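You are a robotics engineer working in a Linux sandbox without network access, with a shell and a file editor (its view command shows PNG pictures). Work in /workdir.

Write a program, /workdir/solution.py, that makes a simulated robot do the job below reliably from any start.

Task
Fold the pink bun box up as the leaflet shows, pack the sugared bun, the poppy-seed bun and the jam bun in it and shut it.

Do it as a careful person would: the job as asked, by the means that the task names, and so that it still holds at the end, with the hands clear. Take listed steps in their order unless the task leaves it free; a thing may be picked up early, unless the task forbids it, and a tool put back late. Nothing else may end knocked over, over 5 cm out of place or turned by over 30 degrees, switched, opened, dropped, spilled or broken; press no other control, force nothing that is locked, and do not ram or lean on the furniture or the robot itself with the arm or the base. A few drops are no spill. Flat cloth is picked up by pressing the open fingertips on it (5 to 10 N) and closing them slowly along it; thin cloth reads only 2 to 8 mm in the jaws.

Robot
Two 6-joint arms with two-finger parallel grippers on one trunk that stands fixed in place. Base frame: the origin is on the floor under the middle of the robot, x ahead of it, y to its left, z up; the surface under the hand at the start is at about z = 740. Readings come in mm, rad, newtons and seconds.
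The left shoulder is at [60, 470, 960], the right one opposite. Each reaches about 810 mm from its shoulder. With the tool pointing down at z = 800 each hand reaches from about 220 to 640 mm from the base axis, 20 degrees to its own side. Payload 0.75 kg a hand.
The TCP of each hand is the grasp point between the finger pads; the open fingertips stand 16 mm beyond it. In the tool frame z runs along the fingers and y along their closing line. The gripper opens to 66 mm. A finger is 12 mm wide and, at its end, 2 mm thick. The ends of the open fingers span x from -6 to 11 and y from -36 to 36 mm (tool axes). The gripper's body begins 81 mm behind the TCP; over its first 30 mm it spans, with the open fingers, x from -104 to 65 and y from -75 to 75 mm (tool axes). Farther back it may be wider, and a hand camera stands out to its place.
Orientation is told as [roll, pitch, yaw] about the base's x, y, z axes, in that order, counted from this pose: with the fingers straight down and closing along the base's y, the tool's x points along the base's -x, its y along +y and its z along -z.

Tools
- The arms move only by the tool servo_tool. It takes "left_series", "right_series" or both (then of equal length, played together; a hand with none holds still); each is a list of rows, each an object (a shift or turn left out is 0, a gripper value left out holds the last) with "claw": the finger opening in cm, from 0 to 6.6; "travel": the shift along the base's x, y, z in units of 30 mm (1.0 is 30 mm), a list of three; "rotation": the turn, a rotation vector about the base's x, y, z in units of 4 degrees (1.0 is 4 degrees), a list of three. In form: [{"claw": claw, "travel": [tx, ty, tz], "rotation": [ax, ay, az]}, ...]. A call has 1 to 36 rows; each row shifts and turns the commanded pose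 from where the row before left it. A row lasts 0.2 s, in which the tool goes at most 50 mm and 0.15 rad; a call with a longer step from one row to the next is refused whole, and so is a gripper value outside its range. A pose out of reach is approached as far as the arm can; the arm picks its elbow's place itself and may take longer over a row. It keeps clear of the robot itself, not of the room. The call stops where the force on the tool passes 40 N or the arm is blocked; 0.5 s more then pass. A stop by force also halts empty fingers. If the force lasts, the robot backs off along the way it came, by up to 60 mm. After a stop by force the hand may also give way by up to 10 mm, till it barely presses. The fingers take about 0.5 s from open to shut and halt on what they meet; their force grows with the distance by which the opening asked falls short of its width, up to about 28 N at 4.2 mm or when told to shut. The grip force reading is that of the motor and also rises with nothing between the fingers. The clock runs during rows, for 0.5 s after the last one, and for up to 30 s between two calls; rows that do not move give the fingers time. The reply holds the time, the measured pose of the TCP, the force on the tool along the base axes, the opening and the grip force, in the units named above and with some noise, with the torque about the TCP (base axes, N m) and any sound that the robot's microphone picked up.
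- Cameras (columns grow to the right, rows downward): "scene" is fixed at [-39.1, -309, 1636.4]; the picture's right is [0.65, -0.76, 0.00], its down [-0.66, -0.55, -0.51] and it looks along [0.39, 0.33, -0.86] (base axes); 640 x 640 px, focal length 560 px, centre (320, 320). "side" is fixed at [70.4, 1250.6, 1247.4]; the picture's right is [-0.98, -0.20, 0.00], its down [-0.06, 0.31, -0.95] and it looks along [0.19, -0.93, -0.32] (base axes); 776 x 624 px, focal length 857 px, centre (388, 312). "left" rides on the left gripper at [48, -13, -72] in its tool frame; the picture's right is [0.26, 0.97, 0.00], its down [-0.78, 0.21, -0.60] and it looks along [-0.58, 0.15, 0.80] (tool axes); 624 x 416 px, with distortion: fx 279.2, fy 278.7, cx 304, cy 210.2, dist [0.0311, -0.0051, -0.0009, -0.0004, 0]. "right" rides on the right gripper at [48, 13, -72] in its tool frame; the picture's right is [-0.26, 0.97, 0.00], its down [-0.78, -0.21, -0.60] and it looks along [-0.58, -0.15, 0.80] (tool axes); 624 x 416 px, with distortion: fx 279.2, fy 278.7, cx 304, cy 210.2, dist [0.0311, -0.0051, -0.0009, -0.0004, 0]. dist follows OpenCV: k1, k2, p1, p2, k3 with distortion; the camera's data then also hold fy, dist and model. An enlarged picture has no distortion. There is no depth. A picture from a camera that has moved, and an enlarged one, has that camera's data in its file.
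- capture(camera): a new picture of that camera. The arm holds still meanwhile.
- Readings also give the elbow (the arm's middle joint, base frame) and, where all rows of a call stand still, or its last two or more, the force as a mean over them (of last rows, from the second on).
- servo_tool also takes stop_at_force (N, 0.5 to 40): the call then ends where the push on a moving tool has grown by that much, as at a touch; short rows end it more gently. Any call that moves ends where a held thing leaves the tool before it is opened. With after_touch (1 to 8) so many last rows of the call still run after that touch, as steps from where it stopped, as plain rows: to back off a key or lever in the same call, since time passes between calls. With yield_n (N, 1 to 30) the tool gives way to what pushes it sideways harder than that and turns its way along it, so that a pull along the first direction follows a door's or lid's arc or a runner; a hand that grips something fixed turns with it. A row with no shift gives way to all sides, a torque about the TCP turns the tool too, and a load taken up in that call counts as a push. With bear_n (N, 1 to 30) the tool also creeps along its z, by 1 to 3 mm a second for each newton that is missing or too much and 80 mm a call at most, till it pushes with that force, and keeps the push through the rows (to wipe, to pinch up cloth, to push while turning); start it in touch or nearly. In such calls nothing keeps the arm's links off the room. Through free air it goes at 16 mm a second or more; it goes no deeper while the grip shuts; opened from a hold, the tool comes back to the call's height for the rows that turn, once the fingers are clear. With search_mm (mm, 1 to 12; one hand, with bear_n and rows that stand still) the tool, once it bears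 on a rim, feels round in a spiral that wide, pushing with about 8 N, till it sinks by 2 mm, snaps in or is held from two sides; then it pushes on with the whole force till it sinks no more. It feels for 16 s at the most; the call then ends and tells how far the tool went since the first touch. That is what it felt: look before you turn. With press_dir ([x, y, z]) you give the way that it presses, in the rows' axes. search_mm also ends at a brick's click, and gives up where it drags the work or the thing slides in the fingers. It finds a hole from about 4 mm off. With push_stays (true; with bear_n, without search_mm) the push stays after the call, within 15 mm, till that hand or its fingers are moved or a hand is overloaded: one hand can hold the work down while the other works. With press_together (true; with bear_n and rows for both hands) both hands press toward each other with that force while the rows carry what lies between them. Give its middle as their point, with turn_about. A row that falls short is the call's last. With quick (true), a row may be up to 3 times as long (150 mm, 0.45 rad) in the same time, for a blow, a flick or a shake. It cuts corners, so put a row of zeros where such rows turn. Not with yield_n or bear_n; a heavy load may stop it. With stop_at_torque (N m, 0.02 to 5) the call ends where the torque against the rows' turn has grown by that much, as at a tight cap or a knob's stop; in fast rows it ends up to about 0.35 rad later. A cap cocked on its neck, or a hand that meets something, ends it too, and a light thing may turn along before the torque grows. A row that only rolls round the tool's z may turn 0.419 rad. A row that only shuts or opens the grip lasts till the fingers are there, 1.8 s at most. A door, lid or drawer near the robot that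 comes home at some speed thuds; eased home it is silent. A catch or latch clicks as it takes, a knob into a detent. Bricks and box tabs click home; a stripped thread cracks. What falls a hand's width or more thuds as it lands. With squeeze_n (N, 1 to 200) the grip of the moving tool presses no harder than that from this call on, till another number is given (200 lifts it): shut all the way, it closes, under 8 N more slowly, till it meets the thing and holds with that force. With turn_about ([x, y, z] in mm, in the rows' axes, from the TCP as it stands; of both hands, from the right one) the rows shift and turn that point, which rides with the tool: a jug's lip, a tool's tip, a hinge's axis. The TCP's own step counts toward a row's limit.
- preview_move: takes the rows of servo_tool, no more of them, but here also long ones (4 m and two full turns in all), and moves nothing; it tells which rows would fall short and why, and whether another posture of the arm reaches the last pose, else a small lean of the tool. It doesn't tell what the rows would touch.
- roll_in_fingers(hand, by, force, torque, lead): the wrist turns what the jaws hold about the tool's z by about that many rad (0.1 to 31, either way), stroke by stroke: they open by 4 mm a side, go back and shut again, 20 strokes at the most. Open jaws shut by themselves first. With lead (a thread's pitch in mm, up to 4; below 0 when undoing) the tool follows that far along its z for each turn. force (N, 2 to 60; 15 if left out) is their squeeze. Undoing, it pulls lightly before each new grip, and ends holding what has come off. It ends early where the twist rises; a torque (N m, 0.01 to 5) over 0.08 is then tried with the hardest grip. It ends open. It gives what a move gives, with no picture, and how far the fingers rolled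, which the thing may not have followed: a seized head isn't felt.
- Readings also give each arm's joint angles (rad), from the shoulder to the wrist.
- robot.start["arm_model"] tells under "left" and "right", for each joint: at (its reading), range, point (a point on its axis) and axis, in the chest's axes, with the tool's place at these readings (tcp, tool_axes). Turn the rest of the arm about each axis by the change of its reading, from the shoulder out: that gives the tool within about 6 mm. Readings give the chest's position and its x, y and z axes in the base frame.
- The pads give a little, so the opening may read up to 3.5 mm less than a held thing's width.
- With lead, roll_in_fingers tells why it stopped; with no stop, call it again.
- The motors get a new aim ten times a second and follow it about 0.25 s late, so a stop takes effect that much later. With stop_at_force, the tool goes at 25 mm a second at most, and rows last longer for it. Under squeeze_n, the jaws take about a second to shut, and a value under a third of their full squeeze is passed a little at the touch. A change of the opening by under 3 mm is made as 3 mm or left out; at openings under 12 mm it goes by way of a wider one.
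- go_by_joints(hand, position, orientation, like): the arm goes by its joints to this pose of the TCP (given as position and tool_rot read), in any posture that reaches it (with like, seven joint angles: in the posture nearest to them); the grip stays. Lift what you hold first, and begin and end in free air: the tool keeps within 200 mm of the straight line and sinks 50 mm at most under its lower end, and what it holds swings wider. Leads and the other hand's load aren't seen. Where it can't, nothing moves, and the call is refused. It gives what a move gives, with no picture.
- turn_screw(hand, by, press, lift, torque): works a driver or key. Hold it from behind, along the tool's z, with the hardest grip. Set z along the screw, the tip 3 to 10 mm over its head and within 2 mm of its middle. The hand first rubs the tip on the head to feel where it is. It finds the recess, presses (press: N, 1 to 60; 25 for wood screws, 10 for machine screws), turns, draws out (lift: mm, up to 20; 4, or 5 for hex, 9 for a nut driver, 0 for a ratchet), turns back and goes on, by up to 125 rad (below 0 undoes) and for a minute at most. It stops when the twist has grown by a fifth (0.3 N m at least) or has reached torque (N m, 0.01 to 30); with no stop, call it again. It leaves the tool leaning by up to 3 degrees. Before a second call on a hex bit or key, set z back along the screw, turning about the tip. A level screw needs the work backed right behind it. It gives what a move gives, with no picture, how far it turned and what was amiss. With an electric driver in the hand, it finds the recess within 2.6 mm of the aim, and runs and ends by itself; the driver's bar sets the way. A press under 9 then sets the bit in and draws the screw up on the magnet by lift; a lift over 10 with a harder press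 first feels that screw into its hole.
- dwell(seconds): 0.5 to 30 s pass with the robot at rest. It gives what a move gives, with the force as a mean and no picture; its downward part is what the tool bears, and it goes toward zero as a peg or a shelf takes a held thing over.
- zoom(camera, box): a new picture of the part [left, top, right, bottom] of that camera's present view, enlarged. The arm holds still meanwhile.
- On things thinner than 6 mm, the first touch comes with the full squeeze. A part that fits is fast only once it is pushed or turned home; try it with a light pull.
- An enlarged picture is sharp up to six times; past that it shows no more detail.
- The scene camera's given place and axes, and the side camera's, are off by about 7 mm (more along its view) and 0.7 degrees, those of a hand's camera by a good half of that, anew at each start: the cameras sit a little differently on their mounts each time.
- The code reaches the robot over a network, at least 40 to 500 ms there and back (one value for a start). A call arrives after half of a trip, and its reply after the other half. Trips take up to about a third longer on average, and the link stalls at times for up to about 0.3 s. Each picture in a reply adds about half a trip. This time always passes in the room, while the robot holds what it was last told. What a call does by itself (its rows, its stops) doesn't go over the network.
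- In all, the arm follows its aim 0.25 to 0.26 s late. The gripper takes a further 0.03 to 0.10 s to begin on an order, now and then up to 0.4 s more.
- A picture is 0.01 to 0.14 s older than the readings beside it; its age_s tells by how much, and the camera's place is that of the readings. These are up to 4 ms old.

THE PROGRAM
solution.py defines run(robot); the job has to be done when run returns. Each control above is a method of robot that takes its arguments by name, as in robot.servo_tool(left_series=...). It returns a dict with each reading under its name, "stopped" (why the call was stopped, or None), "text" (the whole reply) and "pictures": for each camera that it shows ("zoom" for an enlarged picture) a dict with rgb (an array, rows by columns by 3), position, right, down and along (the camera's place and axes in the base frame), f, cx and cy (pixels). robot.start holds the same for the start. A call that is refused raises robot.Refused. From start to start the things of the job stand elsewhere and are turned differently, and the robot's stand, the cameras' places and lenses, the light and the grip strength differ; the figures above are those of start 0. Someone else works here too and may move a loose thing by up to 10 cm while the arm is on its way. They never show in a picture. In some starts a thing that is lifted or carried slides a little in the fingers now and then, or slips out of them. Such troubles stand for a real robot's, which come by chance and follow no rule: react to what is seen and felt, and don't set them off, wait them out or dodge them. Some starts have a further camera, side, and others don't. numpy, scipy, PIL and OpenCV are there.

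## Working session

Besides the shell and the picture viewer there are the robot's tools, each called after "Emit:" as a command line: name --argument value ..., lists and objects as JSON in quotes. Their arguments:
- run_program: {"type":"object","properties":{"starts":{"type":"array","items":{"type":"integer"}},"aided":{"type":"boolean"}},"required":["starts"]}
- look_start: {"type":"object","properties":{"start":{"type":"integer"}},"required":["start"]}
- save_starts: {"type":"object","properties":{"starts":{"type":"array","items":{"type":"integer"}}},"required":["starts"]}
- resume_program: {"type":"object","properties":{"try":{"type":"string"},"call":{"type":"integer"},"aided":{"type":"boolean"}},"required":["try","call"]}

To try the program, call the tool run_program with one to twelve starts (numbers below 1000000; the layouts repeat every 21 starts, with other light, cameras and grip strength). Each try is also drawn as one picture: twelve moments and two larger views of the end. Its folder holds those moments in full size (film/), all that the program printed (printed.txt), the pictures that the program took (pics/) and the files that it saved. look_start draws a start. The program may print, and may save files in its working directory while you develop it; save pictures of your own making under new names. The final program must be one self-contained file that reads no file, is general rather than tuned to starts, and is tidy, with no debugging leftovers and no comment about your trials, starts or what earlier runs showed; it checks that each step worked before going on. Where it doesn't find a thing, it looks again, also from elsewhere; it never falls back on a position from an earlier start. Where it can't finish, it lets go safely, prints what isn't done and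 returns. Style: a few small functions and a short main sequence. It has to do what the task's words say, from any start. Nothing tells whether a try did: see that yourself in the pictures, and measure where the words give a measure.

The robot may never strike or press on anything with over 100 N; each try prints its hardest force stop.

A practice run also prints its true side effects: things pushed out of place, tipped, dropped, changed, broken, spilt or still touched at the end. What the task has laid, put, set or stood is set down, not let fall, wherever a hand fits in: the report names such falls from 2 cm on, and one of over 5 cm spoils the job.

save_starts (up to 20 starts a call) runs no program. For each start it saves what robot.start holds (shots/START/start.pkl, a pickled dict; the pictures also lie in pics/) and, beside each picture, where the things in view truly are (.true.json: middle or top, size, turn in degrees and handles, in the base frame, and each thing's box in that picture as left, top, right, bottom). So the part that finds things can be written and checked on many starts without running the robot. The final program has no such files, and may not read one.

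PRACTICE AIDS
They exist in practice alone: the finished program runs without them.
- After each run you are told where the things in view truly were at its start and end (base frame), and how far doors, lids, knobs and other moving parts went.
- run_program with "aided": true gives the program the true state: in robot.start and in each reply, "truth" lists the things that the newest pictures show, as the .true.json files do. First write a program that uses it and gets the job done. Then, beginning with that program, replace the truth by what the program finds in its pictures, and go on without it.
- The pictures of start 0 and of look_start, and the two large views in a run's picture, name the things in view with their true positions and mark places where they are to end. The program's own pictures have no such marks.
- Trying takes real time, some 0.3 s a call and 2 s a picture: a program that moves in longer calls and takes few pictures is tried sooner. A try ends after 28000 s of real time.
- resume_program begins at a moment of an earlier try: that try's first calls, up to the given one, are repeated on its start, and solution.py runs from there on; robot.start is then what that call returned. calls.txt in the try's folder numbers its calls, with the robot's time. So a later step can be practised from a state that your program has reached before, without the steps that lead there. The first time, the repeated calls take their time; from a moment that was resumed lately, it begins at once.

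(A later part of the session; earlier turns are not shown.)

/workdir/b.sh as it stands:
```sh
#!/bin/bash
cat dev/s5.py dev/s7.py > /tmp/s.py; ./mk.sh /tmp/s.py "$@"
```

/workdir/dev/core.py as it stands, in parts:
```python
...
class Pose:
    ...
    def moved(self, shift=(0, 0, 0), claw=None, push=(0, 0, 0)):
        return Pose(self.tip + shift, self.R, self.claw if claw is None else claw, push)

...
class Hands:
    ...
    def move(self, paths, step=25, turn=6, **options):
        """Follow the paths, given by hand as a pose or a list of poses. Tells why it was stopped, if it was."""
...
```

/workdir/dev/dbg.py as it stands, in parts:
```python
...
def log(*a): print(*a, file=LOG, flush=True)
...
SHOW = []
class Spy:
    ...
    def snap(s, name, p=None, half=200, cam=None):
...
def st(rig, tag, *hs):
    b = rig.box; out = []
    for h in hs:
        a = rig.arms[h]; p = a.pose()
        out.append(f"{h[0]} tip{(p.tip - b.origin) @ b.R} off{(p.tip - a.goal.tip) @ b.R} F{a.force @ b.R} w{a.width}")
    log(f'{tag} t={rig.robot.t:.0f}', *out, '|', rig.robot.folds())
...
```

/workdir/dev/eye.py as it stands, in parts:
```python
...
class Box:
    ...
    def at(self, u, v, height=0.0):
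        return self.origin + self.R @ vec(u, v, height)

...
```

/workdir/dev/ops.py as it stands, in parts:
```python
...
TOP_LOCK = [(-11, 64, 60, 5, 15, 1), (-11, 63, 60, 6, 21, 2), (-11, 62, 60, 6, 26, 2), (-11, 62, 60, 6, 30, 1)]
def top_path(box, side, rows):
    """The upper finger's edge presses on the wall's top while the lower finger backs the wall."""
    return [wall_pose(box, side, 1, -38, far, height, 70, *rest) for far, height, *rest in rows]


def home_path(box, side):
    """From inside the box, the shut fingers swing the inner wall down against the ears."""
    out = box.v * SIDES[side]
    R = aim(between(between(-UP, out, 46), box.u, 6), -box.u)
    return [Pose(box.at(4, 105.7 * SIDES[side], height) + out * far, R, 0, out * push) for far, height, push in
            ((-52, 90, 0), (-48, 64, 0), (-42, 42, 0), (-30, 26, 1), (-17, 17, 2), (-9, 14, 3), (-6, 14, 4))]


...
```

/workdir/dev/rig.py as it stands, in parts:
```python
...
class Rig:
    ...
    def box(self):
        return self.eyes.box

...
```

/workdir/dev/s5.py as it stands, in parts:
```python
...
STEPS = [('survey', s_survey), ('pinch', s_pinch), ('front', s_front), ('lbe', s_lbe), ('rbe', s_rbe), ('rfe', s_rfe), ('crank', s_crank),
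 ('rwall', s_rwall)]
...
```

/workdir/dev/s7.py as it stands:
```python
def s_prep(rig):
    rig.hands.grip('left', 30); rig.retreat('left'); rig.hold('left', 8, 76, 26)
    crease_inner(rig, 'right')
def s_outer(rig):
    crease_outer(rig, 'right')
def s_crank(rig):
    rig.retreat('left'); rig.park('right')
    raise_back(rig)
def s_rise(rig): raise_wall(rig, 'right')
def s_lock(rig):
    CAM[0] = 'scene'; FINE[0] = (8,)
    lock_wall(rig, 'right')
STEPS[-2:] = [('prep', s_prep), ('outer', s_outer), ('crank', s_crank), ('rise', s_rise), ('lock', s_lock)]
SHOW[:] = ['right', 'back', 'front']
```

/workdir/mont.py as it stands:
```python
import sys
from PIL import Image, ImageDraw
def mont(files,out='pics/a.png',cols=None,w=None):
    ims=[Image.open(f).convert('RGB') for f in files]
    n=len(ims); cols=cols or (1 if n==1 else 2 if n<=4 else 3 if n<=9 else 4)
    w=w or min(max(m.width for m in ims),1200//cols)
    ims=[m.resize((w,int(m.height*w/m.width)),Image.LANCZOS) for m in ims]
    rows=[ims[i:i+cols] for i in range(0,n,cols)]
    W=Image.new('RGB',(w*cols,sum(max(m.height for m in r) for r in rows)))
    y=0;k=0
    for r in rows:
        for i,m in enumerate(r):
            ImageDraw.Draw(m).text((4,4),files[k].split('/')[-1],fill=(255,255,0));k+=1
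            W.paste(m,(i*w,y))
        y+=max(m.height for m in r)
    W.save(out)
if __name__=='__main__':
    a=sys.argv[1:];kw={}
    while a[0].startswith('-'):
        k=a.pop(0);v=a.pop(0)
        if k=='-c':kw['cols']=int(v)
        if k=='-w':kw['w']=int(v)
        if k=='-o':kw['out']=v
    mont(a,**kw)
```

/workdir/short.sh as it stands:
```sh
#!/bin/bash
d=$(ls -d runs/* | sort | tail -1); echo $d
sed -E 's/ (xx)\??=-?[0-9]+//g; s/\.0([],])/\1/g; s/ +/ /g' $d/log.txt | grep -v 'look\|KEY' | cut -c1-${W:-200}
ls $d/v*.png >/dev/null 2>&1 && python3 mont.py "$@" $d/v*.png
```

```bash
cd /workdir; W=230 ./short.sh
```

```text
runs/067_start10
== prep
path t=439 r tip[ 7. -137.3 6.8] off[ 1. -0.6 -0.2] F[-0. 0.5 -0.2] w0.0 | [353, 198, 741] -4 t0 front=89 lbe=96 lfe=-14 rbe=97 rfe=87 rt=22 ri=156
TRUE [353, 197, 741] -4 t0 front=89 lbe=96 lfe=-14 rbe?=97 rfe=87 rt=10 ri=92
CHECKPOINT prep 263
== outer
path t=457 r tip[ 5.5 -157.5 21.5] off[-0.5 -1.8 -0.2] F[-1.2 -3.2 2.8] w65.4 | [353, 197, 741] -4 t0 front=89 lbe=96 lfe=-14 rbe=97 rfe=87 rt=10 ri=92
path t=459 r tip[ 7.7 -145.1 21.7] off[1.7 0.6 0.1] F[ 2. -5.4 4.8] w65.8 | [353, 197, 741] -4 t0 front=89 lbe=96 lfe=-14 rbe=97 rfe=87 rt=10 ri=92
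path t=462 r tip[ 5.5 -144. 32.6] off[-0.5 0.3 -2.8] F[ 3.8 1.3 -0.6] w66.0 | [353, 197, 741] -4 t0 front=89 lbe=96 lfe=-14 rbe=97 rfe=87 ro=10 rt=10 ri=92
path t=467 r tip[ 12.7 -95.7 85.9] off[ 6.7 -1.6 1.9] F[-1.5 -6.9 3.9] w65.2 | [353, 198, 741] -4 t0 front=89 lbe=96 lfe=-14 rbe=97 rfe=88 ro=75 rt=11 ri=92
outer t=472 r tip[ 5.7 -157.7 131.4] off[-0.3 -0.9 -1.1] F[-1.4 -2.3 -1. ] w65.6 | [353, 198, 741] -4 t0 front=89 lbe=96 lfe=-14 rbe?=97 rfe=87 ro=38 rt=10 ri=92
TRUE [353, 198, 741] -4 t0 front=89 lbe=96 lfe=-14 rbe?=97 rfe=87 ro=38 rt=10 ri=92
CHECKPOINT outer 276
== crank
gripped t=494 l tip[ 62.6 103.4 41.3] off[ 0.1 -0.1 0.4] F[-1.4 0.3 0.3] w0.8 | [353, 197, 741] -4 t0 front=89 lbe=89 lfe=-14 rbe=97 rfe?=87 ro?=38 rt?=10 ri?=92
path t=500 l tip[ 13.8 104. 9.7] off[ 0.1 0.5 -0.9] F[0. 0.7 5.1] w1.0 | [358, 196, 741] -2 t0 front=88 back=86 lbe=88 lfe=-14 rbe=97 rfe?=87 ro?=38 rt?=10 ri?=92
back seen 86.54252116707161 85.9
back seen 88.48302120097574 87.9
TRUE [358, 196, 741] -2 t0 front=88 back=88 lbe=88 lfe=-14 rbe=97 rfe?=87 ro?=38 rt?=10 ri?=92
CHECKPOINT crank 296
== rise
path t=524 r tip[ -9.5 -102.3 61.2] off[ 1.8 -1. 0.3] F[ 0.3 -1.3 -0.6] w65.6 | [357, 197, 742] -3 t0 front?=88 back?=88 lbe=88 lfe=-14 rbe=97 rfe=89 ro=88 rt=10 ri=93
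TRUE [357, 197, 742] -3 t0 front?=88 back?=88 lbe=88 lfe=-14 rbe=97 rfe=89 ro=88 rt=10 ri=93
CHECKPOINT rise 310
== lock
 0 t=527 r tip[ -7.2 -104.8 54.7] off[ 0.3 -2. -0.8] F[-0.2 -0.5 -1.1] w65.6 | [357, 197, 741] -3 t0 front?=88 back?=88 lbe=88 lfe=-14 rbe=97 rfe=89 ro=86 rt=10 ri=97
 1 t=529 r tip[ -6.6 -103.9 54.5] off[ 0.6 -0.9 0. ] F[ 1.1 -0.5 4.5] w66.0 | [357, 197, 741] -3 t0 front?=88 back?=88 lbe=88 lfe=-14 rbe=97 rfe=89 ro=87 rt=12 ri=102
 2 t=530 r tip[ -6.3 -107.7 54. ] off[ 1.7 -2. -0.5] F[ 1.6 -0.9 9.1] w66.0 | [357, 197, 741] -3 t0 front?=88 back?=88 lbe=88 lfe=-14 rbe=97 rfe=89 ro=86 rt=15 ri=111
 3 t=532 r tip[ -6.9 -108.1 53.3] off[ 1.5 -2.4 -0.1] F[ 1. -2.2 14.9] w66.0 | [357, 197, 741] -3 t0 front?=88 back?=88 lbe=88 lfe=-14 rbe=93 rfe=89 ro=87 rt=17 ri=114
 4 t=533 r tip[ -6.6 -104.3 53.1] off[ 1.9 -0.1 0.6] F[ 1.9 0.7 14.6] w66.0 | [357, 197, 741] -3 t0 front?=88 back?=88 lbe=88 lfe=-14 rbe=93 rfe=90 ro=90 rt=24 ri=114
 5 t=534 r tip[ -6.9 -103.8 52.2] off[ 1.6 -0.5 0.8] F[ 1. -0.4 19.6] w66.0 | [357, 197, 741] -3 t0 front?=88 back?=88 lbe=88 lfe=-14 rbe=93 rfe=90 ro=90 rt=39 ri=112
 6 t=535 r tip[ -7. -104.8 49. ] off[ 1.5 -1.6 -2.5] F[ 1.3 2.1 18.3] w66.0 | [357, 197, 741] -3 t0 front?=88 back?=88 lbe=88 lfe=-14 rbe=89 rfe=89 ro=87 rt=88 ri=32
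 7 t=537 r tip[ -6.9 -103.5 49.6] off[ 0.9 -1.3 -2.9] F[2.5 2.7 8.5] w66.0 | [357, 197, 741] -3 t0 front?=88 back?=88 lbe=88 lfe=-14 rbe=89 rfe=89 ro=86 rt=86 ri=29
 8 t=538 r tip[ -7.1 -102.5 50.4] off[ 0.4 -0.9 -3.1] F[1.1 2.4 4.5] w66.0 | [357, 197, 741] -3 t0 front?=88 back?=88 lbe=88 lfe=-14 rbe=89 rfe=89 ro=85 rt=78 ri=42
let go t=540 r tip[ -7.1 -102.6 50.6] off[ 0.3 -1. -2.9] F[1.5 2.3 4.5] w66.0 | [357, 197, 741] -3 t0 front?=88 back?=88 lbe=88 lfe=-14 rbe=89 rfe=89 ro=85 rt=77 ri=44
 0 t=552 l tip[ 2.8 -59.3 65.2] off[-1.2 -1.6 1.2] F[-0.2 0.4 0.8] w0.0 | [357, 197, 741] -3 t0 front=88 back=85 lbe=88 lfe?=-14 rbe=89 rfe=89 ro=85 rt=74 ri=46
 1 t=554 l tip[ 3.7 -65.6 44.2] off[-0.3 -1.9 2.2] F[0.8 0. 0.8] w0.0 | [357, 197, 742] -3 t0 front=88 back=85 lbe=88 lfe?=-14 rbe=89 rfe=89 ro=86 rt=71 ri=53
 2 t=555 l tip[ 2.5 -78.2 29.1] off[-1.5 -2.5 3.1] F[-0.1 -0. 1.7] w0.0 | [356, 196, 745] -3 t2 front=88 back=85 lbe=88 lfe?=-14 rbe=89 rfe=89 ro=88 rt=66 ri=82
 3 t=557 l tip[ 0. -92.6 18.6] off[-4. -3.9 1.6] F[-2.9 2.8 0.2] w0.0 | [356, 196, 749] -3 t4 front=88 back=82 lbe=88 lfe?=-14 rbe=89 rfe=89 ro=89 rt=75 ri=95
 4 t=558 l tip[ 1.6 -99.1 13.6] off[-2.4 -2.4 -0.4] F[-2.1 4.6 0.5] w0.0 | [355, 194, 744] -2 t2 front=88 back=82 lbe=88 lfe?=-14 rbe=90 rfe=90 ro=90 rt=75 ri=101
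 5 t=560 l tip[ 2.5 -101.1 14.6] off[-1.5 -1.4 0.6] F[-2. 4.3 1.3] w0.0 | [353, 192, 741] -1 t0 front=88 back=82 lbe=88 lfe?=-14 rbe=90 rfe=90 ro=90 rt=74 ri=103
press t=561 r tip[ -7.3 -102.9 50.2] off[ 0.2 -1.3 -2.3] F[ 0.9 0.3 11.6] w66.0 l tip[ 2.4 -101.3 14.7] off[-1.6 -1.6 0.7] F[-2.3 7.1 2.1] w0.0 | [353, 192, 741] -1 t0 front=88 back=82 lbe=88 lfe?=-14 rbe=90 rfe=90 ro=90 rt=74 ri=
press t=563 r tip[ -7.4 -104.6 50.3] off[ 0.2 -2.5 -1.2] F[ 0.8 -0.8 18.2] w66.0 l tip[ 1.8 -102.7 14.8] off[-2.2 -3. 0.8] F[-1.5 3.3 1.2] w0.0 | [355, 191, 741] -2 t0 front=88 back=82 lbe=88 lfe?=-14 rbe=90 rfe=90 ro=90 rt=74 ri=
press t=564 r tip[ -7.6 -103.5 49.7] off[-0. -1.4 -0.7] F[-1.8 -6. 24. ] w66.0 l tip[ 1.9 -102.7 14.8] off[-2.1 -3. 0.8] F[-2.2 5.5 0.7] w0.0 | [355, 191, 741] -2 t0 front=88 back=82 lbe=88 lfe?=-14 rbe=91 rfe=90 ro=90 rt=74 ri=10
press t=565 r tip[ -7.5 -103.4 49.6] off[ 0.1 -1.3 -0.8] F[-3.9 -5.7 29.2] w66.0 l tip[ 1.9 -102.7 14.8] off[-2.1 -3. 0.8] F[-1. 6.1 0. ] w0.0 | [355, 191, 741] -2 t0 front=88 back=82 lbe=88 lfe?=-14 rbe=91 rfe=90 ro=90 rt=73 ri=1
CHEAT place [355. 191. -2.] [356.1 197.8 -2.2]
TRUE [355, 191, 741] -2 t0 front=88 back=82 lbe=88 lfe?=-14 rbe=91 rfe=90 ro=90 rt=73 ri=104
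CHECKPOINT lock 343
```

```bash
cd /workdir; cat dev/eye.py; cat dev/off.py dev/geo.py mk.sh
```

```text
# ---------------------------------------------------------------- the box

# The blank's own frame: u runs from the front wall to the lid, v to the left.
# Each panel: parent, a point of its crease, the way it extends from there, and its outline (for v >= 0).
MIDDLE_PANELS = {
    'base': (None, (0, 0), (1, 0), [(53.5, 0), (53.5, 105.7), (-53.5, 105.7), (-53.5, 0)]),
    'front': ('base', (-53.5, 0), (-1, 0), [(-53.5, 0), (-53.5, 103.5), (-114.7, 103.5), (-114.7, 10.6), (-111, 9.9),
                                            (-107.3, 7.5), (-104.9, 4), (-104.1, 0)]),
    'back': ('base', (53.5, 0), (1, 0), [(115.4, 0), (115.4, 103.5), (53.5, 103.5), (53.5, 0)]),
    'lid': ('back', (115.4, 0), (1, 0), [(220, 0), (220, 98), (115.4, 98), (115.4, 0)]),
    'tuck': ('lid', (220, 0), (1, 0), [(276, 0), (276, 73), (274.4, 80.5), (269.5, 87), (262.5, 91.3), (255, 93),
                                       (220, 93), (220, 0)]),
}
SIDE_PANELS = {
    'wing': ('lid', 98, [(215, 98), (195.5, 150.6), (162.3, 150.6), (149, 142.6), (137.5, 133.5), (128.2, 123.5),
                         (121.8, 113.5), (118.9, 106), (117, 98)]),
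    'back ear': ('back', 103.5, [(113.4, 103.5), (112, 126.5), (97.5, 151.8), (61, 151.8), (55.3, 148.5), (55.3, 103.5)]),
    'front ear': ('front', 103.5, [(-55.3, 103.5), (-55.3, 148.5), (-61, 151.8), (-97.5, 151.8), (-112, 126.5),
                                   (-113.4, 103.5)]),
    'outer': ('base', 105.7, [(53.8, 105.7), (53.8, 167.8), (-53.8, 167.8), (-53.8, 105.7)]),
    'top': ('outer', 167.8, [(51, 167.8), (51, 172.9), (-51, 172.9), (-51, 167.8)]),
    'inner': ('top', 172.9, [(50.8, 172.9), (48, 231), (38, 231), (36.5, 232.8), (20, 232.8), (18, 231), (-18, 231),
                             (-20, 232.8), (-36.5, 232.8), (-38, 231), (-48, 231), (-50.8, 172.9)]),
}
SIDES = {'left': 1, 'right': -1}
CARD = 1.8


def panel_table():
    panels = {name: (parent, vec(*at, 0), vec(*out, 0), np.array(half + [(u, -v) for u, v in half[-2:0:-1]], float))
              for name, (parent, at, out, half) in MIDDLE_PANELS.items()}
    for side, s in SIDES.items():
        for name, (parent, v, outline) in SIDE_PANELS.items():
            parent = parent if parent in MIDDLE_PANELS else f'{side} {parent}'
            panels[f'{side} {name}'] = parent, vec(0, v * s, 0), vec(0, s, 0), (np.array(outline) * [1, s])[::s]
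    return panels


PANELS = panel_table()
NAMES = list(PANELS)
CREASES = NAMES[1:]


def outline_samples(spacing=4.0):
    """Points along all panels' outlines: their panel, place and outward direction."""
    samples = []
    for index, (_, _, _, outline) in enumerate(PANELS.values()):
        for a, b in zip(outline, np.roll(outline, -1, 0)):
            count = max(1, int(np.linalg.norm(b - a) / spacing))
            out = unit(vec(b[1] - a[1], a[0] - b[0], 0))
            samples += [(index, np.r_[a + (b - a) * (k + 0.5) / count, 0], out) for k in range(count)]
    return [np.array(column) for column in zip(*samples)]


def panel_masks():
    masks = np.zeros((len(PANELS), 600, 600), np.uint8)
    for mask, (_, _, _, outline) in zip(masks, PANELS.values()):
        cv2.fillPoly(mask, [np.round((outline + 300) * 8).astype(np.int32)], 1, shift=3)
    return masks.astype(bool)


EDGE_PANEL, EDGE_POINT, EDGE_OUT = outline_samples()
MASKS = panel_masks()


class Box:
    """The box at a place (x, y, heading) with its creases folded by the given angles."""

    def __init__(self, place, angles):
        self.place, self.angles = np.array(place, float), dict(angles)
        self.R, self.origin = about(UP, place[2]), vec(place[0], place[1], TABLE)
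        self.u, self.v = self.R[:, 0], self.R[:, 1]
        frames = {'base': (self.R, self.origin + UP * CARD / 2)}
        for name in CREASES:
            parent, at, out, _ = PANELS[name]
            turn, (R, p) = rotation(vec(out[1], -out[0], 0) * np.radians(self.angles[name])), frames[parent]
            frames[name] = R @ turn, p + R @ (at - turn @ at)
        self.turns, self.shifts = (np.array(column) for column in zip(*frames.values()))

    def at(self, u, v, height=0.0):
        return self.origin + self.R @ vec(u, v, height)

    def on(self, panel, u, v, off=0.0):
        index = NAMES.index(panel)
        return self.shifts[index] + self.turns[index] @ vec(u, v, off)

    def folded(self, angles):
        return Box(self.place, {**self.angles, **angles})

    def points(self, panels, flat):
        return np.einsum('nij,nj->ni', self.turns[panels], flat) + self.shifts[panels]

    def hits(self, eye, rays):
        """The nearest panel that each ray meets, or -1."""
        eyes, rays = np.einsum('kji,kj->ki', self.turns, eye - self.shifts), rays @ self.turns
        far = -eyes[:, None, 2] / np.where(np.abs(rays[..., 2]) > 1e-9, rays[..., 2], 1e-9)
        cell = np.clip(eyes[:, None, :2] + rays[..., :2] * far[..., None] + 300.5, 0, 599).astype(int)
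        far = np.where(MASKS[np.arange(len(PANELS))[:, None], cell[..., 1], cell[..., 0]] & (far > 0), far, np.inf)
        return np.where(np.isfinite(far.min(0)), far.argmin(0), -1)


# ---------------------------------------------------------------- seeing

class Picture:
    """A picture with its lens, the camera's place as told, and maps of what is pink and what is the robot."""

    def __init__(self, data, camera, arm=None):
        self.camera, self.rgb = camera, data['rgb']
        self.f, self.centre = vec(data['f'], data.get('fy', data['f'])), vec(data['cx'], data['cy'])
        self.dist = np.array(data.get('dist', [0] * 5), float)
        U, _, V = np.linalg.svd(np.array([data['right'], data['down'], data['along']]).T)
        self.told = np.array(data['position'], float), U @ V
        self.q, self.reading = (arm.q, arm.reading) if arm else (None, None)
        self.colour = cv2.GaussianBlur(self.rgb.astype(np.float32), (0, 0), 0.7)
        self.grey = self.colour.mean(2)
        self.pink = (self.colour[..., 0] - self.colour[..., 1]) / (self.grey + 15)
        dark = ((self.grey < 58) & (self.pink < 0.2)).astype(np.uint8)
        self.dark = cv2.dilate(cv2.morphologyEx(dark, cv2.MORPH_OPEN, np.ones((4, 4))), np.ones((3, 3)))

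    def project(self, points, view):
        d = (points - view[0]) @ view[1]
        x, y = np.moveaxis(d[..., :2] / np.maximum(d[..., 2:], 10), -1, 0)
        k1, k2, p1, p2, _ = self.dist
        r = np.minimum(x * x + y * y, 3)
        gain = 1 + k1 * r + k2 * r * r
        return self.centre + self.f * np.stack([x * gain + 2 * p1 * x * y + p2 * (r + 2 * x * x),
                                                y * gain + p1 * (r + 2 * y * y) + 2 * p2 * x * y], -1)

    def rays(self, pixels, view):
        K = np.array([[self.f[0], 0, self.centre[0]], [0, self.f[1], self.centre[1]], [0, 0, 1]])
        flat = cv2.undistortPoints(np.asarray(pixels, float).reshape(-1, 1, 2), K, self.dist)[:, 0]
        return unit(np.c_[flat, np.ones(len(flat))] @ view[1].T)

    def across(self, points, along, outward, view):
        """Where edge points show, and the outward normals of their edges in the picture."""
        pixels = self.project(points, view)
        normals = unit(self.project(points + along, view) - pixels)[:, ::-1] * [1, -1]
        return pixels, normals * np.sign(((self.project(points + outward, view) - pixels) * normals).sum(1))[:, None]

    def steps(self, image, pixels, normals, span):
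        """How much the image falls at each half pixel along the normals, and where the robot is in the way."""
        offsets = np.arange(-span - 3, span + 3.01, 0.5)
        where = np.moveaxis((pixels[:, None] + normals[:, None] * offsets[:, None])[..., ::-1], -1, 0)
        kernel = -np.exp(-(np.arange(-6, 7) / 3) ** 2 / 2) * np.arange(-6, 7)
        fall = cv2.filter2D(map_coordinates(image, where, order=1, mode='nearest'), -1, kernel[None] / kernel[:6].sum())
        hidden = cv2.dilate(map_coordinates(self.dark, where, order=0, cval=1), np.ones((1, 13)))
        return offsets[6:-6], fall[:, 6:-6], hidden[:, 6:-6] > 0


def strongest(offsets, strength):
    """The offset and height of each row's peak, the nearer ones preferred."""
    best = np.clip(np.argmax(strength * (1 - 0.5 * (offsets / offsets[-1]) ** 2), 1), 1, len(offsets) - 2)
    a, b, c = (strength[np.arange(len(best)), best + k] for k in (-1, 0, 1))
    return offsets[best] + 0.25 * np.clip((a - c) / np.minimum(a - 2 * b + c, -1e-6), -2, 2), b


def finger_edges(width):
    """Points on the edges of the two fingers in the tool's frame, with directions along and out of them."""
    edges = []
    for s in (1, -1):
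        inner, outer = vec(-1.07, s * width / 2, 16), vec(8.7, s * (width / 2 + 2.3), 16)
        edges += [(inner + vec(k, 0, 0), vec(1, 0, 0), vec(0, -s, 1)) for k in np.linspace(1.5, 8.3, 5)]
        for start, along, out in ((inner, vec(-0.359, s * 0.098, -1), vec(-1, -s, 0)),
                                  (outer, vec(0.201, s * 0.43, -1), vec(1, s * 0.3, 0))):
            edges += [(start + along * k, along, out) for k in np.linspace(2, 30, 10)]
    return [np.array(column) for column in zip(*edges)]


# One estimate holds the errors of both arms and the scene camera, the present picture's own error, and the box.
ERRORS = {'left': slice(0, 18), 'right': slice(18, 36), 'scene': slice(36, 42)}
SHAKE, PLACE, FOLDS = slice(42, 48), slice(48, 51), slice(51, 67)
ARM_DOUBT = [25] * 6 + [8, 8, 8, 4, 4, 4] + [5, 5, 5, 4, 4, 4]


class Eyes:
    """Keeps the estimate up to date from the edges seen in pictures."""

    def __init__(self, hands):
        self.hands, self.robot = hands, hands.robot
        self.x = np.zeros(67)
        self.P = np.diag(vec(*ARM_DOUBT, *ARM_DOUBT, 12, 12, 12, 8, 8, 12, *[1] * 6, 10, 10, 3, *[0.3] * 16) ** 2)

    @property
    def box(self):
        return self.box_of(self.x)

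    @staticmethod
    def box_of(x):
        return Box(x[PLACE], zip(CREASES, x[FOLDS]))

    def forget(self, part, doubt, value=None):
        self.P[part, :] = self.P[:, part] = 0
        index = np.arange(len(self.x))[part]
        self.P[index, index] = np.square(doubt)
        if value is not None:
            self.x[part] = value

    def expect(self, crease, angle, doubt):
        self.forget(FOLDS.start + CREASES.index(crease), doubt, angle)

    def loosen(self, shift, turn):
        self.P[PLACE, PLACE] += np.diag(vec(shift, shift, turn) ** 2)

    def shoot(self, camera):
        return Picture(self.robot.capture(camera=camera)['pictures'][camera], camera, self.hands.arms.get(camera))

    def view(self, picture, x=None, mount_only=False):
        """The true place and axes of the picture's camera."""
        x = self.x if x is None else x
        error, (p, R) = x[ERRORS[picture.camera]].reshape(-1, 6), picture.told
        own = error[-1] + (0 if mount_only else x[SHAKE])
        p, R = p + R @ own[3:], R @ rotation(own[:3] / 1000)
        if picture.q is None or mount_only:
            return p, R
        shift, turn = self.hands.arms[picture.camera].correction(picture.q, error)
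        return picture.reading[0] + shift + turn @ (p - picture.reading[0]), turn @ R

    def fit(self, match, free, spans):
        """Bring the estimate into line with matched edges. Gives it, its covariance and the remaining misses."""
        x, free = self.x.copy(), np.concatenate([np.arange(len(self.x))[part] for part in free])
        for span in spans:
            misses = match(x, span)
            miss, J = misses(x), []
            for i in free:
                J.append((misses(x + 0.1 * (np.arange(len(x)) == i)) - miss) / 0.1)
            J, noise = np.array(J).T, 0.6 + span / 4
            target, step = J @ (x - self.x)[free] - miss, (x - self.x)[free]
            for _ in range(6):
                weight = 1 / (noise ** 2 + (target - J @ step) ** 2 * 2) / 2
                H = J.T @ (J * weight[:, None])
                gain = self.P[:, free] @ np.linalg.inv(np.eye(len(free)) + H @ self.P[np.ix_(free, free)])
                x = self.x + gain @ (J.T @ (weight * target))
                step = (x - self.x)[free]
        P = self.P - gain @ H @ self.P[free]
        return x, (P + P.T) / 2, target - J @ step

    def adopt(self, x, P):
        self.x, self.P = x, P
        for name, arm in self.hands.arms.items():
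            arm.error = x[ERRORS[name]].reshape(3, 6)

    def find_fingers(self, picture, width):
        """The outline of the fingers tells how the camera sits on the hand."""
        p, R = picture.reading
        points, along, out = (column @ R.T for column in finger_edges(width))

        def match(x, span):
            pixels, normals = picture.across(points + p, along, out, self.view(picture, x, True))
            offsets, fall, _ = picture.steps(np.minimum(picture.grey, 150), pixels, normals, span)
            found, height = strongest(offsets, -fall)
            seen, targets = height > 8, pixels + normals * found[:, None]
            return lambda y: ((picture.project(points + p, self.view(picture, y, True)) - targets) * normals).sum(1)[seen]

        mount = ERRORS[picture.camera].stop
        x, P, miss = self.fit(match, [slice(mount - 6, mount)], (30, 20, 10, 5, 3, 3))
        if (np.abs(miss) < 1).sum() < 30:
            return False
        self.adopt(x, P)
        return True

    def outline(self, picture, x):
        """The box's edge points that stand against the background, on whichever face lies outermost."""
        box, view = self.box_of(x), self.view(picture, x)
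        turns = box.turns[EDGE_PANEL]
        points, out = box.points(EDGE_PANEL, EDGE_POINT), np.einsum('nij,nj->ni', turns, EDGE_OUT)
        pixels, normals = picture.across(points, np.cross(turns[..., 2], out), out, view)
        face = np.sign(((picture.project(points + turns[..., 2], view) - pixels) * normals).sum(1))
        keep = np.flatnonzero(((pixels > 0) & (pixels < picture.grey.shape[::-1])).all(1) & ((points - view[0]) @ view[1][:, 2] > 30))
        if len(keep):
            margin = (1.5 + 1.5 * picture.f[0] / np.linalg.norm(points - view[0], axis=1))[keep, None] * normals[keep]
            inside, beyond = (box.hits(view[0], picture.rays(pixels[keep] + k * margin, view)) for k in (-1, 1))
            keep = keep[(inside == EDGE_PANEL[keep]) & (beyond < 0)]
        flat = EDGE_POINT[keep] + face[keep, None] * UP * CARD / 2
        return EDGE_PANEL[keep], flat, picture.project(box.points(EDGE_PANEL[keep], flat), view), normals[keep]

    def track(self, picture, spans=(24, 16, 10, 6, 3, 3)):
        """Fit the box's outline. Tells whether enough of it was found where it should be."""
        self.forget(SHAKE, vec(1.5, 1.5, 1.5, 0.4, 0.4, 0.4), 0)
        self.shown = 0

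        def match(x, span):
            panels, flat, pixels, normals = self.outline(picture, x)
            if not len(panels):
                return lambda y: np.zeros(1)
            offsets, fall, hidden = picture.steps(picture.pink, pixels, normals, span)
            found, height = strongest(offsets, fall * ~hidden)
            free = ~hidden[:, len(offsets) // 2]
            seen, self.shown = free & (height > 0.08), free.sum()
            panels, flat, targets, normals = panels[seen], flat[seen], (pixels + normals * found[:, None])[seen], normals[seen]
            return lambda y: ((picture.project(self.box_of(y).points(panels, flat), self.view(picture, y)) - targets) * normals).sum(1)

        x, P, miss = self.fit(match, [ERRORS[picture.camera], SHAKE, PLACE, FOLDS], spans)
        self.good = (np.abs(miss) < 1.5).sum()
        if self.good < max(30, 0.6 * self.shown):
            return False
        self.adopt(x, P)
        return True

    def search(self, pictures, reach, turn):
        """Try the box, folded as it is, at all places within reach of the estimate, and keep the best."""
        box, probes = self.box, []
        for picture in pictures:
            view = self.view(picture)
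            points = np.vstack([box.points(EDGE_PANEL, EDGE_POINT + EDGE_OUT * k)[::7] for k in (-14, 14)])
            points = points[points[:, 2] > TABLE - 2]
            pink = np.where(picture.dark, 0, np.where(picture.pink > 0.13, 1, -1))
            expected = np.where(box.hits(view[0], points - view[0]) >= 0, 1, -1)
            probes.append((picture, view, (points - box.origin) @ box.R, expected, np.pad(pink, 1)))
        best = box.place
        for reach, step, turn, notch in ((reach, 16, turn, 8), (16, 4, 8, 2)):
            shifts = np.mgrid[-reach:reach + 1:step, -reach:reach + 1:step, 0:1].reshape(3, -1).T + vec(*best[:2], TABLE)
            scores = {}
            for heading in best[2] + np.arange(-turn, turn + 1, notch):
                score = 0
                for picture, view, points, expected, pink in probes:
                    pixels = picture.project(shifts[:, None] + points @ about(UP, heading).T, view)
                    cell = np.clip(pixels + 1.5, 0, vec(*pink.shape[::-1]) - 1).astype(int)
                    seen = pink[cell[..., 1], cell[..., 0]]
                    score = score + (seen + 0.5 * np.abs(seen)) @ expected
                scores[(*shifts[score.argmax(), :2], heading)] = score.max()
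            best = vec(*max(scores, key=scores.get))
        self.forget(PLACE, vec(12, 12, 4), best)
for f in ('core','eye','rig','ops','geo'): exec(open(f'/workdir/dev/{f}.py').read())
np.set_printoptions(precision=1, suppress=True, linewidth=220)
A=arms();flat=dict.fromkeys(CREASES,0)
"""Offline clearance tool."""
from scipy.spatial import ConvexHull
def hand_parts(w, side):
    P = {}
    for s, n in ((1, 'f+'), (-1, 'f-')):
        pts = []
        for d, x0, x1, y0, y1 in ((0, -4.9, 4.9, 0, 2.3), (50, -23, 15, 4.9, 24), (66, -34, 24, 6.5, 26.5)):
            pts += [(x, s * (w / 2 + y), -d) for x in (x0, x1) for y in (y0, y1)]
        P[n] = pts
        P['c' + n[1]] = [(x, s * (w / 2 + y), -d) for x in (-32, 22) for y in (7, 27) for d in (66, 87)]
    B = lambda x, y, d: [(a, b, -c) for a in x for b in y for c in d]
    P['rail'] = B((-32, 22), (-78, 78), (86, 115)); P['cam'] = B((33, 57), (-13 * side - 13, -13 * side + 13), (82, 107))
    P['motor'] = B((-50, 8), (-24, 24), (100, 150)); P['brk'] = B((-80, -45), (-15, 15), (120, 150))
    P['d405'] = [(x, y, -d) for x, d in ((-116, 108), (-80, 128), (-96, 156), (-135, 138)) for y in (-26, 26)]
    P['wrist'] = B((-48, 20), (-32, 32), (150, 240))
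    return {k: np.array(v, float) for k, v in P.items()}
def surface(pts, n=5):
    h = ConvexHull(pts); out = []
    for t in pts[h.simplices]:
        out += [(t[0] * i + t[1] * j + t[2] * (n - i - j)) / n for i in range(n + 1) for j in range(n + 1 - i)]
    return np.array(out)
_g = np.mgrid[-290:290:3, -290:290:3].reshape(2, -1).T
_fine = outline_samples(1.5)
CLOUD_PANEL = np.concatenate([np.full(MASKS[i][_g[:, 1] + 300, _g[:, 0] + 300].sum(), i) for i in range(len(PANELS))] + [_fine[0]])
CLOUD = np.vstack([np.c_[_g, _g[:, 0] * 0][MASKS[i][_g[:, 1] + 300, _g[:, 0] + 300]] for i in range(len(PANELS))] + [_fine[1]]).astype(float)
def short(k): return ''.join(w[0] for w in k.split()) if ' ' in k else k
def gaps(pose, box, side=1, limit=6, other=None, skip=()):
    out = {}; C = (box.points(CLOUD_PANEL, CLOUD) - pose.tip) @ pose.R
    if other is not None: O = (np.vstack([surface(p) for p in hand_parts(other.claw, -side).values()]) @ other.R.T + other.tip - pose.tip) @ pose.R
    for n, pts in hand_parts(pose.claw, side).items():
        eq = ConvexHull(pts).equations; d = (C @ eq[:, :3].T + eq[:, 3]).max(1) - 0.9
        for i in np.unique(CLOUD_PANEL[d < limit]): out[f'{n}/{short(NAMES[i])}'] = d[CLOUD_PANEL == i].min()
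        W = pts @ pose.R.T + pose.tip
        if W[:, 2].min() - TABLE < limit: out[n + '/table'] = W[:, 2].min() - TABLE
        S = surface(pts) @ pose.R.T + pose.tip; g = np.maximum(S[:, 0] - 152, S[:, 2] - 882).min()
        if g < limit + 10: out[n + '/STAND'] = g
        if other is not None:
            g = (O @ eq[:, :3].T + eq[:, 3]).max(1).min()
            if g < limit + 20: out[n + '/HAND'] = g
    return {k: round(float(v)) for k, v in out.items() if not any(k.startswith(s) for s in skip)}
def draw(items, out='pics/a.png', views=((200, 25), (270, 5)), size=330, k=0.75):
    cols = []
    for box, poses in items:
        col = []
        for az, el in views:
            f = -vec(cosd(az) * cosd(el), sind(az) * cosd(el), sind(el)); r = unit(np.cross(f, UP)); dn = np.cross(f, r)
            c = box.at(0, 0, 70) * .5 + poses[0][0].tip * .5 + UP * 20; polys = []
            for i, (_, _, _, o) in enumerate(PANELS.values()): polys.append((box.points(np.full(len(o), i), np.c_[o, o[:, 0] * 0]), (230, 150, 170)))
            for pose, side in poses:
                for pts in hand_parts(pose.claw, side).values():
                    W = pts @ pose.R.T + pose.tip
                    polys += [(W[t], (110, 110, 120)) for t in ConvexHull(pts).simplices]
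            im = np.full((size, size, 3), 255, np.uint8); Z = np.full((size, size), 1e9); yy, xx = np.mgrid[:size, :size]
            for P, colr in polys:
                q = np.c_[(P - c) @ r * k + size / 2, (P - c) @ dn * k + size / 2]; z = (P - c) @ f
                m = cv2.fillPoly(np.zeros((size, size), np.uint8), [np.round(q).astype(np.int32)], 1) > 0
                co = np.linalg.lstsq(np.c_[q, np.ones(len(q))], z, rcond=None)[0]; zz = np.clip(co[0] * xx + co[1] * yy + co[2], z.min(), z.max()); m &= zz < Z
                nrm = np.linalg.svd(P - P.mean(0))[2][2]; Z[m] = zz[m]; im[m] = np.array(colr) * (.55 + .45 * abs(nrm @ unit(vec(.3, .5, .8))))
            col.append(im)
        cols.append(np.vstack(col))
    cv2.imwrite(out, np.hstack(cols)[..., ::-1])
class Fake:
    start = {}
def arms():
    import pickle; st = pickle.load(open('shots/14/start.pkl', 'rb')); return {n: Arm(n, st) for n in SIDES}
def reach(arm, poses):
    q = vec(0, 0, 1.5, 0, 1.5, 0); out = []
    for p in poses:
        try: q = arm.joints_for(p, q); out.append(np.degrees(q).round().astype(int)[2:].tolist())
        except Trouble as e: out.append('far' if 'reach' in str(e) else 'joint')
    return out
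#!/bin/bash
# mk.sh experiment.py [run-folder checkpoint]
cat dev/core.py dev/eye.py dev/rig.py dev/ops.py dev/dbg.py $1 > solution.py
if [ -n "$2" ]; then python3 - "$2" "$3" <<'P'
import sys,base64,glob,re
d=glob.glob(f'runs/{sys.argv[1]}*')[0];b=open(f'{d}/ck_{sys.argv[2]}.pkl','rb').read()
open('solution.py','a').write(f"\nRESUME = {base64.b64encode(b)!r}\n")
print(d,[l for l in open(d+'/log.txt') if l.startswith(f'CHECKPOINT {sys.argv[2]} ')])
P
fi
python3 -m py_compile solution.py
```

```bash
cd /workdir; for r in 057 058 059 060 061 062 063 064 065; do echo "#### $r"; grep -h '^==\|TRUE' runs/${r}*/log.txt | cut -c1-150 | tail -6; done
```

```text
#### 057
== see
#### 058
== press
TRUE [357.0, 197.0, 741.0] -4 t0 back?=85 lbe=88 rbe=99 rfe=89 ro=88 rt=78 ri=34
#### 059
== press
TRUE [360.0, 196.0, 741.0] -4 t0 back?=85 lbe=88 rw=-1 rbe=97 rfe=90 ro=90 rt=72 ri=80
#### 060
== ease
TRUE [358.0, 198.0, 741.0] -3 t0 back?=85 lbe=87 rw=-1 rbe=91 rfe=89 ro=89 rt=91 ri=76
#### 061
== home
TRUE [368.0, 191.0, 741.0] -9 t0 back=85 lbe=87 rw=-1 rbe=89 rfe=89 ro=89 rt=96 ri=69
== free
TRUE [366.0, 193.0, 741.0] -8 t0 back=74 lbe=87 rw=-1 rbe=89 rfe=89 ro=88 rt=51 ri=71
#### 062
== home
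TRUE [355.0, 196.0, 741.0] -2 t0 back=81 lbe=87 rw=-1 rbe=90 rfe=90 ro=90 rt=64 ri=113
== click
TRUE [357.0, 195.0, 741.0] -3 t0 back=82 lbe=87 rw=-1 rbe=91 rfe=90 ro=90 rt=74 ri=103
== free
TRUE [357.0, 195.0, 741.0] -3 t0 back=77 lbe=87 rw=-1 rbe=89 rfe=89 ro=89 rt=51 ri=88
#### 063
== click
TRUE [360.0, 192.0, 741.0] -2 t0 back=81 lbe=87 rw=-1 rbe=91 rfe=90 ro=90 rt=68 ri=92
== free
TRUE [360.0, 192.0, 741.0] -2 t0 back=77 lbe=87 rw=-1 rbe=89 rfe=89 ro=89 rt=51 ri=88
#### 064
== click
TRUE [361.0, 191.0, 741.0] -4 t0 back=84 lbe=87 rw=-1 rbe=90 rfe=90 ro=90 rt=90 ri=90
== free
TRUE [360.0, 193.0, 741.0] -4 t0 back=85 lbe=87 rw=-1 rbe=89 rfe=90 ro=90 rt=93 ri=86
#### 065
== lock
TRUE [380.0, 185.0, 741.0] -6 t0 back=60 lbe=88 rbe=90 rfe=89 ro=90 rt=35 ri=106
```

```bash
cd /workdir; cat dev/s7_old.py | cut -c1-260
```

```text
def wpath(box, side, table, u=6, bulk=1):
    """rows: outer fingertip (far, height), lean, pitch, claw, down, inward"""
    out, path = box.v * SIDES[side], []
    for far, height, lean, pitch, claw, *push in table:
        R = aim(between(between(-UP, -out, lean), box.u, pitch), box.u * bulk)
        p = straddle(box.at(u, 105.7 * SIDES[side], height) + out * far, between(-out, UP, lean) * claw, R)
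        path.append(p.moved(push=-UP * push[0] - out * push[1]) if push else p)
    return path
SWEEP = [(138, 16, 25, 0, 0), (137, 3, 25, 0, 0), (125, 3, 25, 0, 0), (121, 15, 25, 0, 0), (114, 30, 25, 3, 0), (99, 45, 25, 6, 0),
         (83, 49, 25, 8, 0), (68, 48, 25, 12, 0), (51, 43, 25, 16, 0), (39, 31, 25, 18, 0), (33, 17, 25, 18, 0), (31, 7, 25, 18, 0, 2, 0)]
RAMP = [(82, 30, 30, 5, 60), (78, 4, 30, 5, 60), (74, 1.5, 30, 5, 60, 2, 0), (66, 1.5, 30, 5, 60, 1, 2), (64, 8, 30, 5, 60, 0, 2), (59, 17, 30, 8, 62), (52, 28, 30, 12, 66), (43, 38, 30, 17, 66),
        (30, 48, 30, 22, 66), (16, 54, 30, 27, 66), (1, 56, 30, 31, 66)]
FOLD = [(1, 56, 20, 33, 42), (1, 48, 10, 35, 36), (1, 40, 6, 36, 28), (1, 34, 4, 37, 18), (1, 32, 4, 37, 11)]
def s_prep(rig):
    CAM[0] = 'scene'; side = 'right'
    rig.hands.grip('left', 30); rig.retreat('left'); rig.hold('left', 8, 76, 26)
    rig.travel(side, wpath(rig.box, side, SWEEP)[0].moved(UP * 60, 66), 30)
    rig.locate(side)
    path = wpath(rig.box, side, SWEEP)
    rig.hands.settle({side: [path[0].moved(UP * 30), path[1]]})
    FINE[0] = (9,)
    steps(rig, side, path[2:], step=8, turn=4)
    rig.hands.wait(5)
    rig.move({side: [p.moved() for p in path[-2:5:-1]] + [path[6].moved(UP * 40, 60)]}, step=12)
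    path = wpath(rig.box, side, RAMP)
    rig.hands.settle({side: [path[0].moved(UP * 50)] + path[:2]})
    FINE[0] = (1, 4, 8)
    steps(rig, side, path[2:], step=6, turn=4)
    rig.move({side: [p.moved() for p in path[-2:5:-1]] + [path[6].moved(UP * 70 - rig.box.v * 15)]}, step=12)
    rig.robot.capture(camera='scene'); st(rig, 'back', side)
def s_crank(rig):
    FINE[0] = False
    rig.retreat('left'); rig.park('right')
    raise_back(rig)
    rig.robot.snap('crank', rig.box.at(0, 0, 50), 200)
STEPS[-2:] = [('prep', s_prep), ('crank', s_crank)]
def wall_pose(box, side, finger, u, far, height, lean, roll, yaw=0, down=0, inward=0):
    """finger +1: the upper finger's lower corner is placed, -1: the lower finger's upper corner"""
    out = box.v * SIDES[side]
    ahead, along = between(-out, box.u, yaw), between(box.u, out, yaw)
    above = between(ahead, UP, lean)
    bulk = between(along, above, roll)
    corner = between(above, -along, roll) * 33 - bulk * 4.9 * min(roll / 20, 1)
    point = box.at(u, 105.7 * SIDES[side], height) + out * far
    return Pose(point - corner * finger, aim(between(-UP, ahead, lean), bulk), 66, -UP * down - out * inward)
def arc(angle, r, gap=0): return r * cosd(angle) + (1 + gap) * sind(angle), 0.9 + r * sind(angle) - (1 + gap) * cosd(angle)
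RISE = [(35, 85, 7, 57, 0), (35, 55, 7, 57, 0), (40, 55, 0, 57, 5), (50, 53, 0, 57, 18), (60, 51, 0, 60, 30), (70, 48, 0, 64, 40), (80, 46, 0, 67, 48), (90, 45, 0, 70, 53)]
def rise_path(box, side): return [wall_pose(box, side, -1, 18, *arc(a, r, g), lean, roll) for a, r, g, lean, roll in RISE]
PRESS = [(-38, -8, 68, 70, 58, 1, 0, 0), (-38, -8, 66, 70, 60, 2, 6, 0), (-38, -9, 66, 70, 60, 9, 12, 1), (-38, -10, 65, 70, 60, 11, 17, 3), (-38, -12, 64, 70, 60, 12, 20, 4), (-38, -13, 63, 70, 60, 12, 23, 4), (-38, -13, 62, 70, 60, 12, 26, 2), (-38, -13, 61,
def press_path(box, side): return [wall_pose(box, side, 1, *row) for row in PRESS]
def s_rise(rig):
    CAM[0] = 'scene'; side = 'right'
    path = rise_path(rig.box, side)
    rig.travel(side, path[0].drawn_back(30).moved(UP * 30), 20, path + press_path(rig.box, side))
    rig.locate(side); log(rig.box.place, np.degrees(rig.arms[side].q))
    path = rise_path(rig.box, side)
    rig.hands.settle({side: path[:2]}, step=10)
    FINE[0] = (5,)
    steps(rig, side, path[2:], step=6, turn=4)
def s_press(rig):
    CAM[0] = 'scene'; side = 'right'
    FINE[0] = (7,)
    pt = lambda a: rig.box.folded({'back': a, 'left back ear': 90}).on('left back ear', 53.5 + 9, 103.5 + 40)
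    for _ in range(4):
        rig.robot.capture(camera='right'); rig.robot.capture(camera='left'); rig.robot.capture(camera='side'); b = rig.robot.truth['back']['now']; st(rig, f'back {b}', 'left')
        if b > 89.8: break
        g = rig.arms['left'].goal; rig.move({'left': g.moved(pt(90.5) - pt(b), push=g.push)}, step=2)
    steps(rig, side, press_path(rig.box, side), step=3, turn=4)
STEPS += [('rise', s_rise), ('press', s_press)]
def s_see(rig):
    p = rig.box.at(-45, -103, 62)
    rig.robot.snap('r', p, 22, 'right'); rig.robot.snap('sc', p, 50, 'scene'); rig.robot.snap('l', p, 60, 'left')
    for k in ('right outer', 'right top', 'right inner', 'right front ear', 'right back ear'):
        t = rig.robot.truth[k]; log(k, (t['centre'] - rig.box.origin) @ rig.box.R, (t['pivot'] - rig.box.origin) @ rig.box.R, t['now'])

SHOW[:] = ['right', 'back']
def s_ease(rig):
    def back(): 
        rig.robot.capture(camera='side'); rig.robot.capture(camera='scene')
        w = (rig.robot.truth['right wing']['centre'] - vec(*rig.robot.truth['box']['centre'])) @ rig.box.R
        return round(90 - np.degrees(np.arctan2(w[0] - 53.5, w[2])), 1)
    for k in range(6):
        g = rig.arms['left'].goal; rig.move({'left': g.moved(UP * (6 if k == 0 else 1.2) + rig.box.u * (2 if k == 0 else 0), push=g.push)}, step=2)
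        b = back(); st(rig, f'back {b}', 'left', 'right')
    rig.robot.snap('sc', rig.box.at(0, -100, 40), 80, 'scene')
STEPS += [('ease', s_ease)]
def s_home(rig):
    box = rig.box; CAM[0] = 'scene'
    rig.hands.grip('left', 30); rig.robot.capture(camera='scene'); st(rig, 'released', 'left')
    R = aim(between(between(-UP, -box.v, 35), box.u, 12), -box.u)
    P = lambda far, h, f=0: Pose(box.at(0, -105.7 - far, h), R, 0, -box.v * f)
    rig.retreat('left', 90)
    rig.travel('left', P(-60, 60), 60)
    rig.hands.settle({'left': P(-30, 20)})
    FINE[0] = True
    steps(rig, 'right', [wall_pose(box, 'right', 1, *r) for r in [(-38, -13, 63, 70, 60, 12, 14, 0), (-38, -12, 65, 70, 60, 8, 8, 0), (-38, -11, 66, 70, 60, 5, 5, 0)]], step=3)
    FINE[0] = (5,)
    steps(rig, 'left', [P(-22, 20), P(-18, 20), P(-14, 20), P(-11, 20), P(-8, 20), P(-7, 20, 1)], step=3)
def s_click(rig):
    box = rig.box; CAM[0] = 'scene'
    g = rig.arms['left'].goal; FINE[0] = True
    g = Pose(g.tip + box.u * 2, aim(between(between(-UP, -box.v, 46), box.u, 5), -box.u), 0)
    steps(rig, 'left', [g.moved(-box.v * d - UP * 6, push=-box.v * f) for d, f in ((-3, 0), (2, 3), (3, 4))], step=3, turn=3)
    FINE[0] = (4,)
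    steps(rig, 'right', [wall_pose(box, 'right', 1, *r) for r in [(-38, -11, 65, 70, 60, 7, 10, 1), (-38, -12, 64, 70, 60, 9, 15, 2), (-38, -12, 63, 70, 60, 11, 20, 2), (-38, -13, 62, 70, 60, 12, 24, 2), (-38, -13, 62, 70, 60, 12, 28, 1)]], step=3)
    g = rig.arms['left'].goal
    rig.move({'left': g.moved(box.v * 30 + UP * 10)}); rig.robot.capture(camera='scene'); st(rig, 'off', 'left')
def s_free(rig):
    rig.retreat('left', 90)
    g = rig.arms['right'].goal; rig.move({'right': [g.moved(), g.moved(UP * 15), g.moved(UP * 15).drawn_back(60)]}, step=8)
    rig.robot.capture(camera='scene'); st(rig, 'free', 'right')
    rig.robot.snap('sc', rig.box.at(0, -60, 40), 130, 'scene')
STEPS += [('home', s_home), ('click', s_click), ('free', s_free)]
```

```bash
cd /workdir; cp dev/s7.py dev/s7_b.py; cat >> dev/s7.py <<'E'
def s_again(rig):
    CAM[0] = 'scene'; side, far = 'right', 'left'; box = rig.box
    rig.hands.heard = ''
    P = home_path(box, side)
    log('box', box.place)
    for rows in ((-11, 65, 60, 5, 4, 0), (-11, 66, 60, 5, 1, 0)):
        rig.move({side: top_path(box, side, [rows])}, step=3); rig.robot.capture(camera='scene'); st(rig, 'ease', side, far)
    rig.move({far: P[-1].moved(push=-box.v * 5)}, step=3); rig.robot.capture(camera='scene'); st(rig, 'push', side, far)
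    for pose in top_path(box, side, TOP_LOCK):
        rig.move({side: pose}, step=3); rig.robot.capture(camera='scene'); st(rig, f'press', side, far)
        if 'click' in rig.hands.heard: break
    rig.robot.snap('sc', rig.box.at(0, -60, 40), 130, 'scene')
STEPS += [('again', s_again)]
SHOW[:] = ['right outer', 'right top', 'right inner', 'right back ear', 'right front ear', 'back']
E
./b.sh 067 lock
```

```text
runs/067_start10 ['CHECKPOINT lock 343\n']
```

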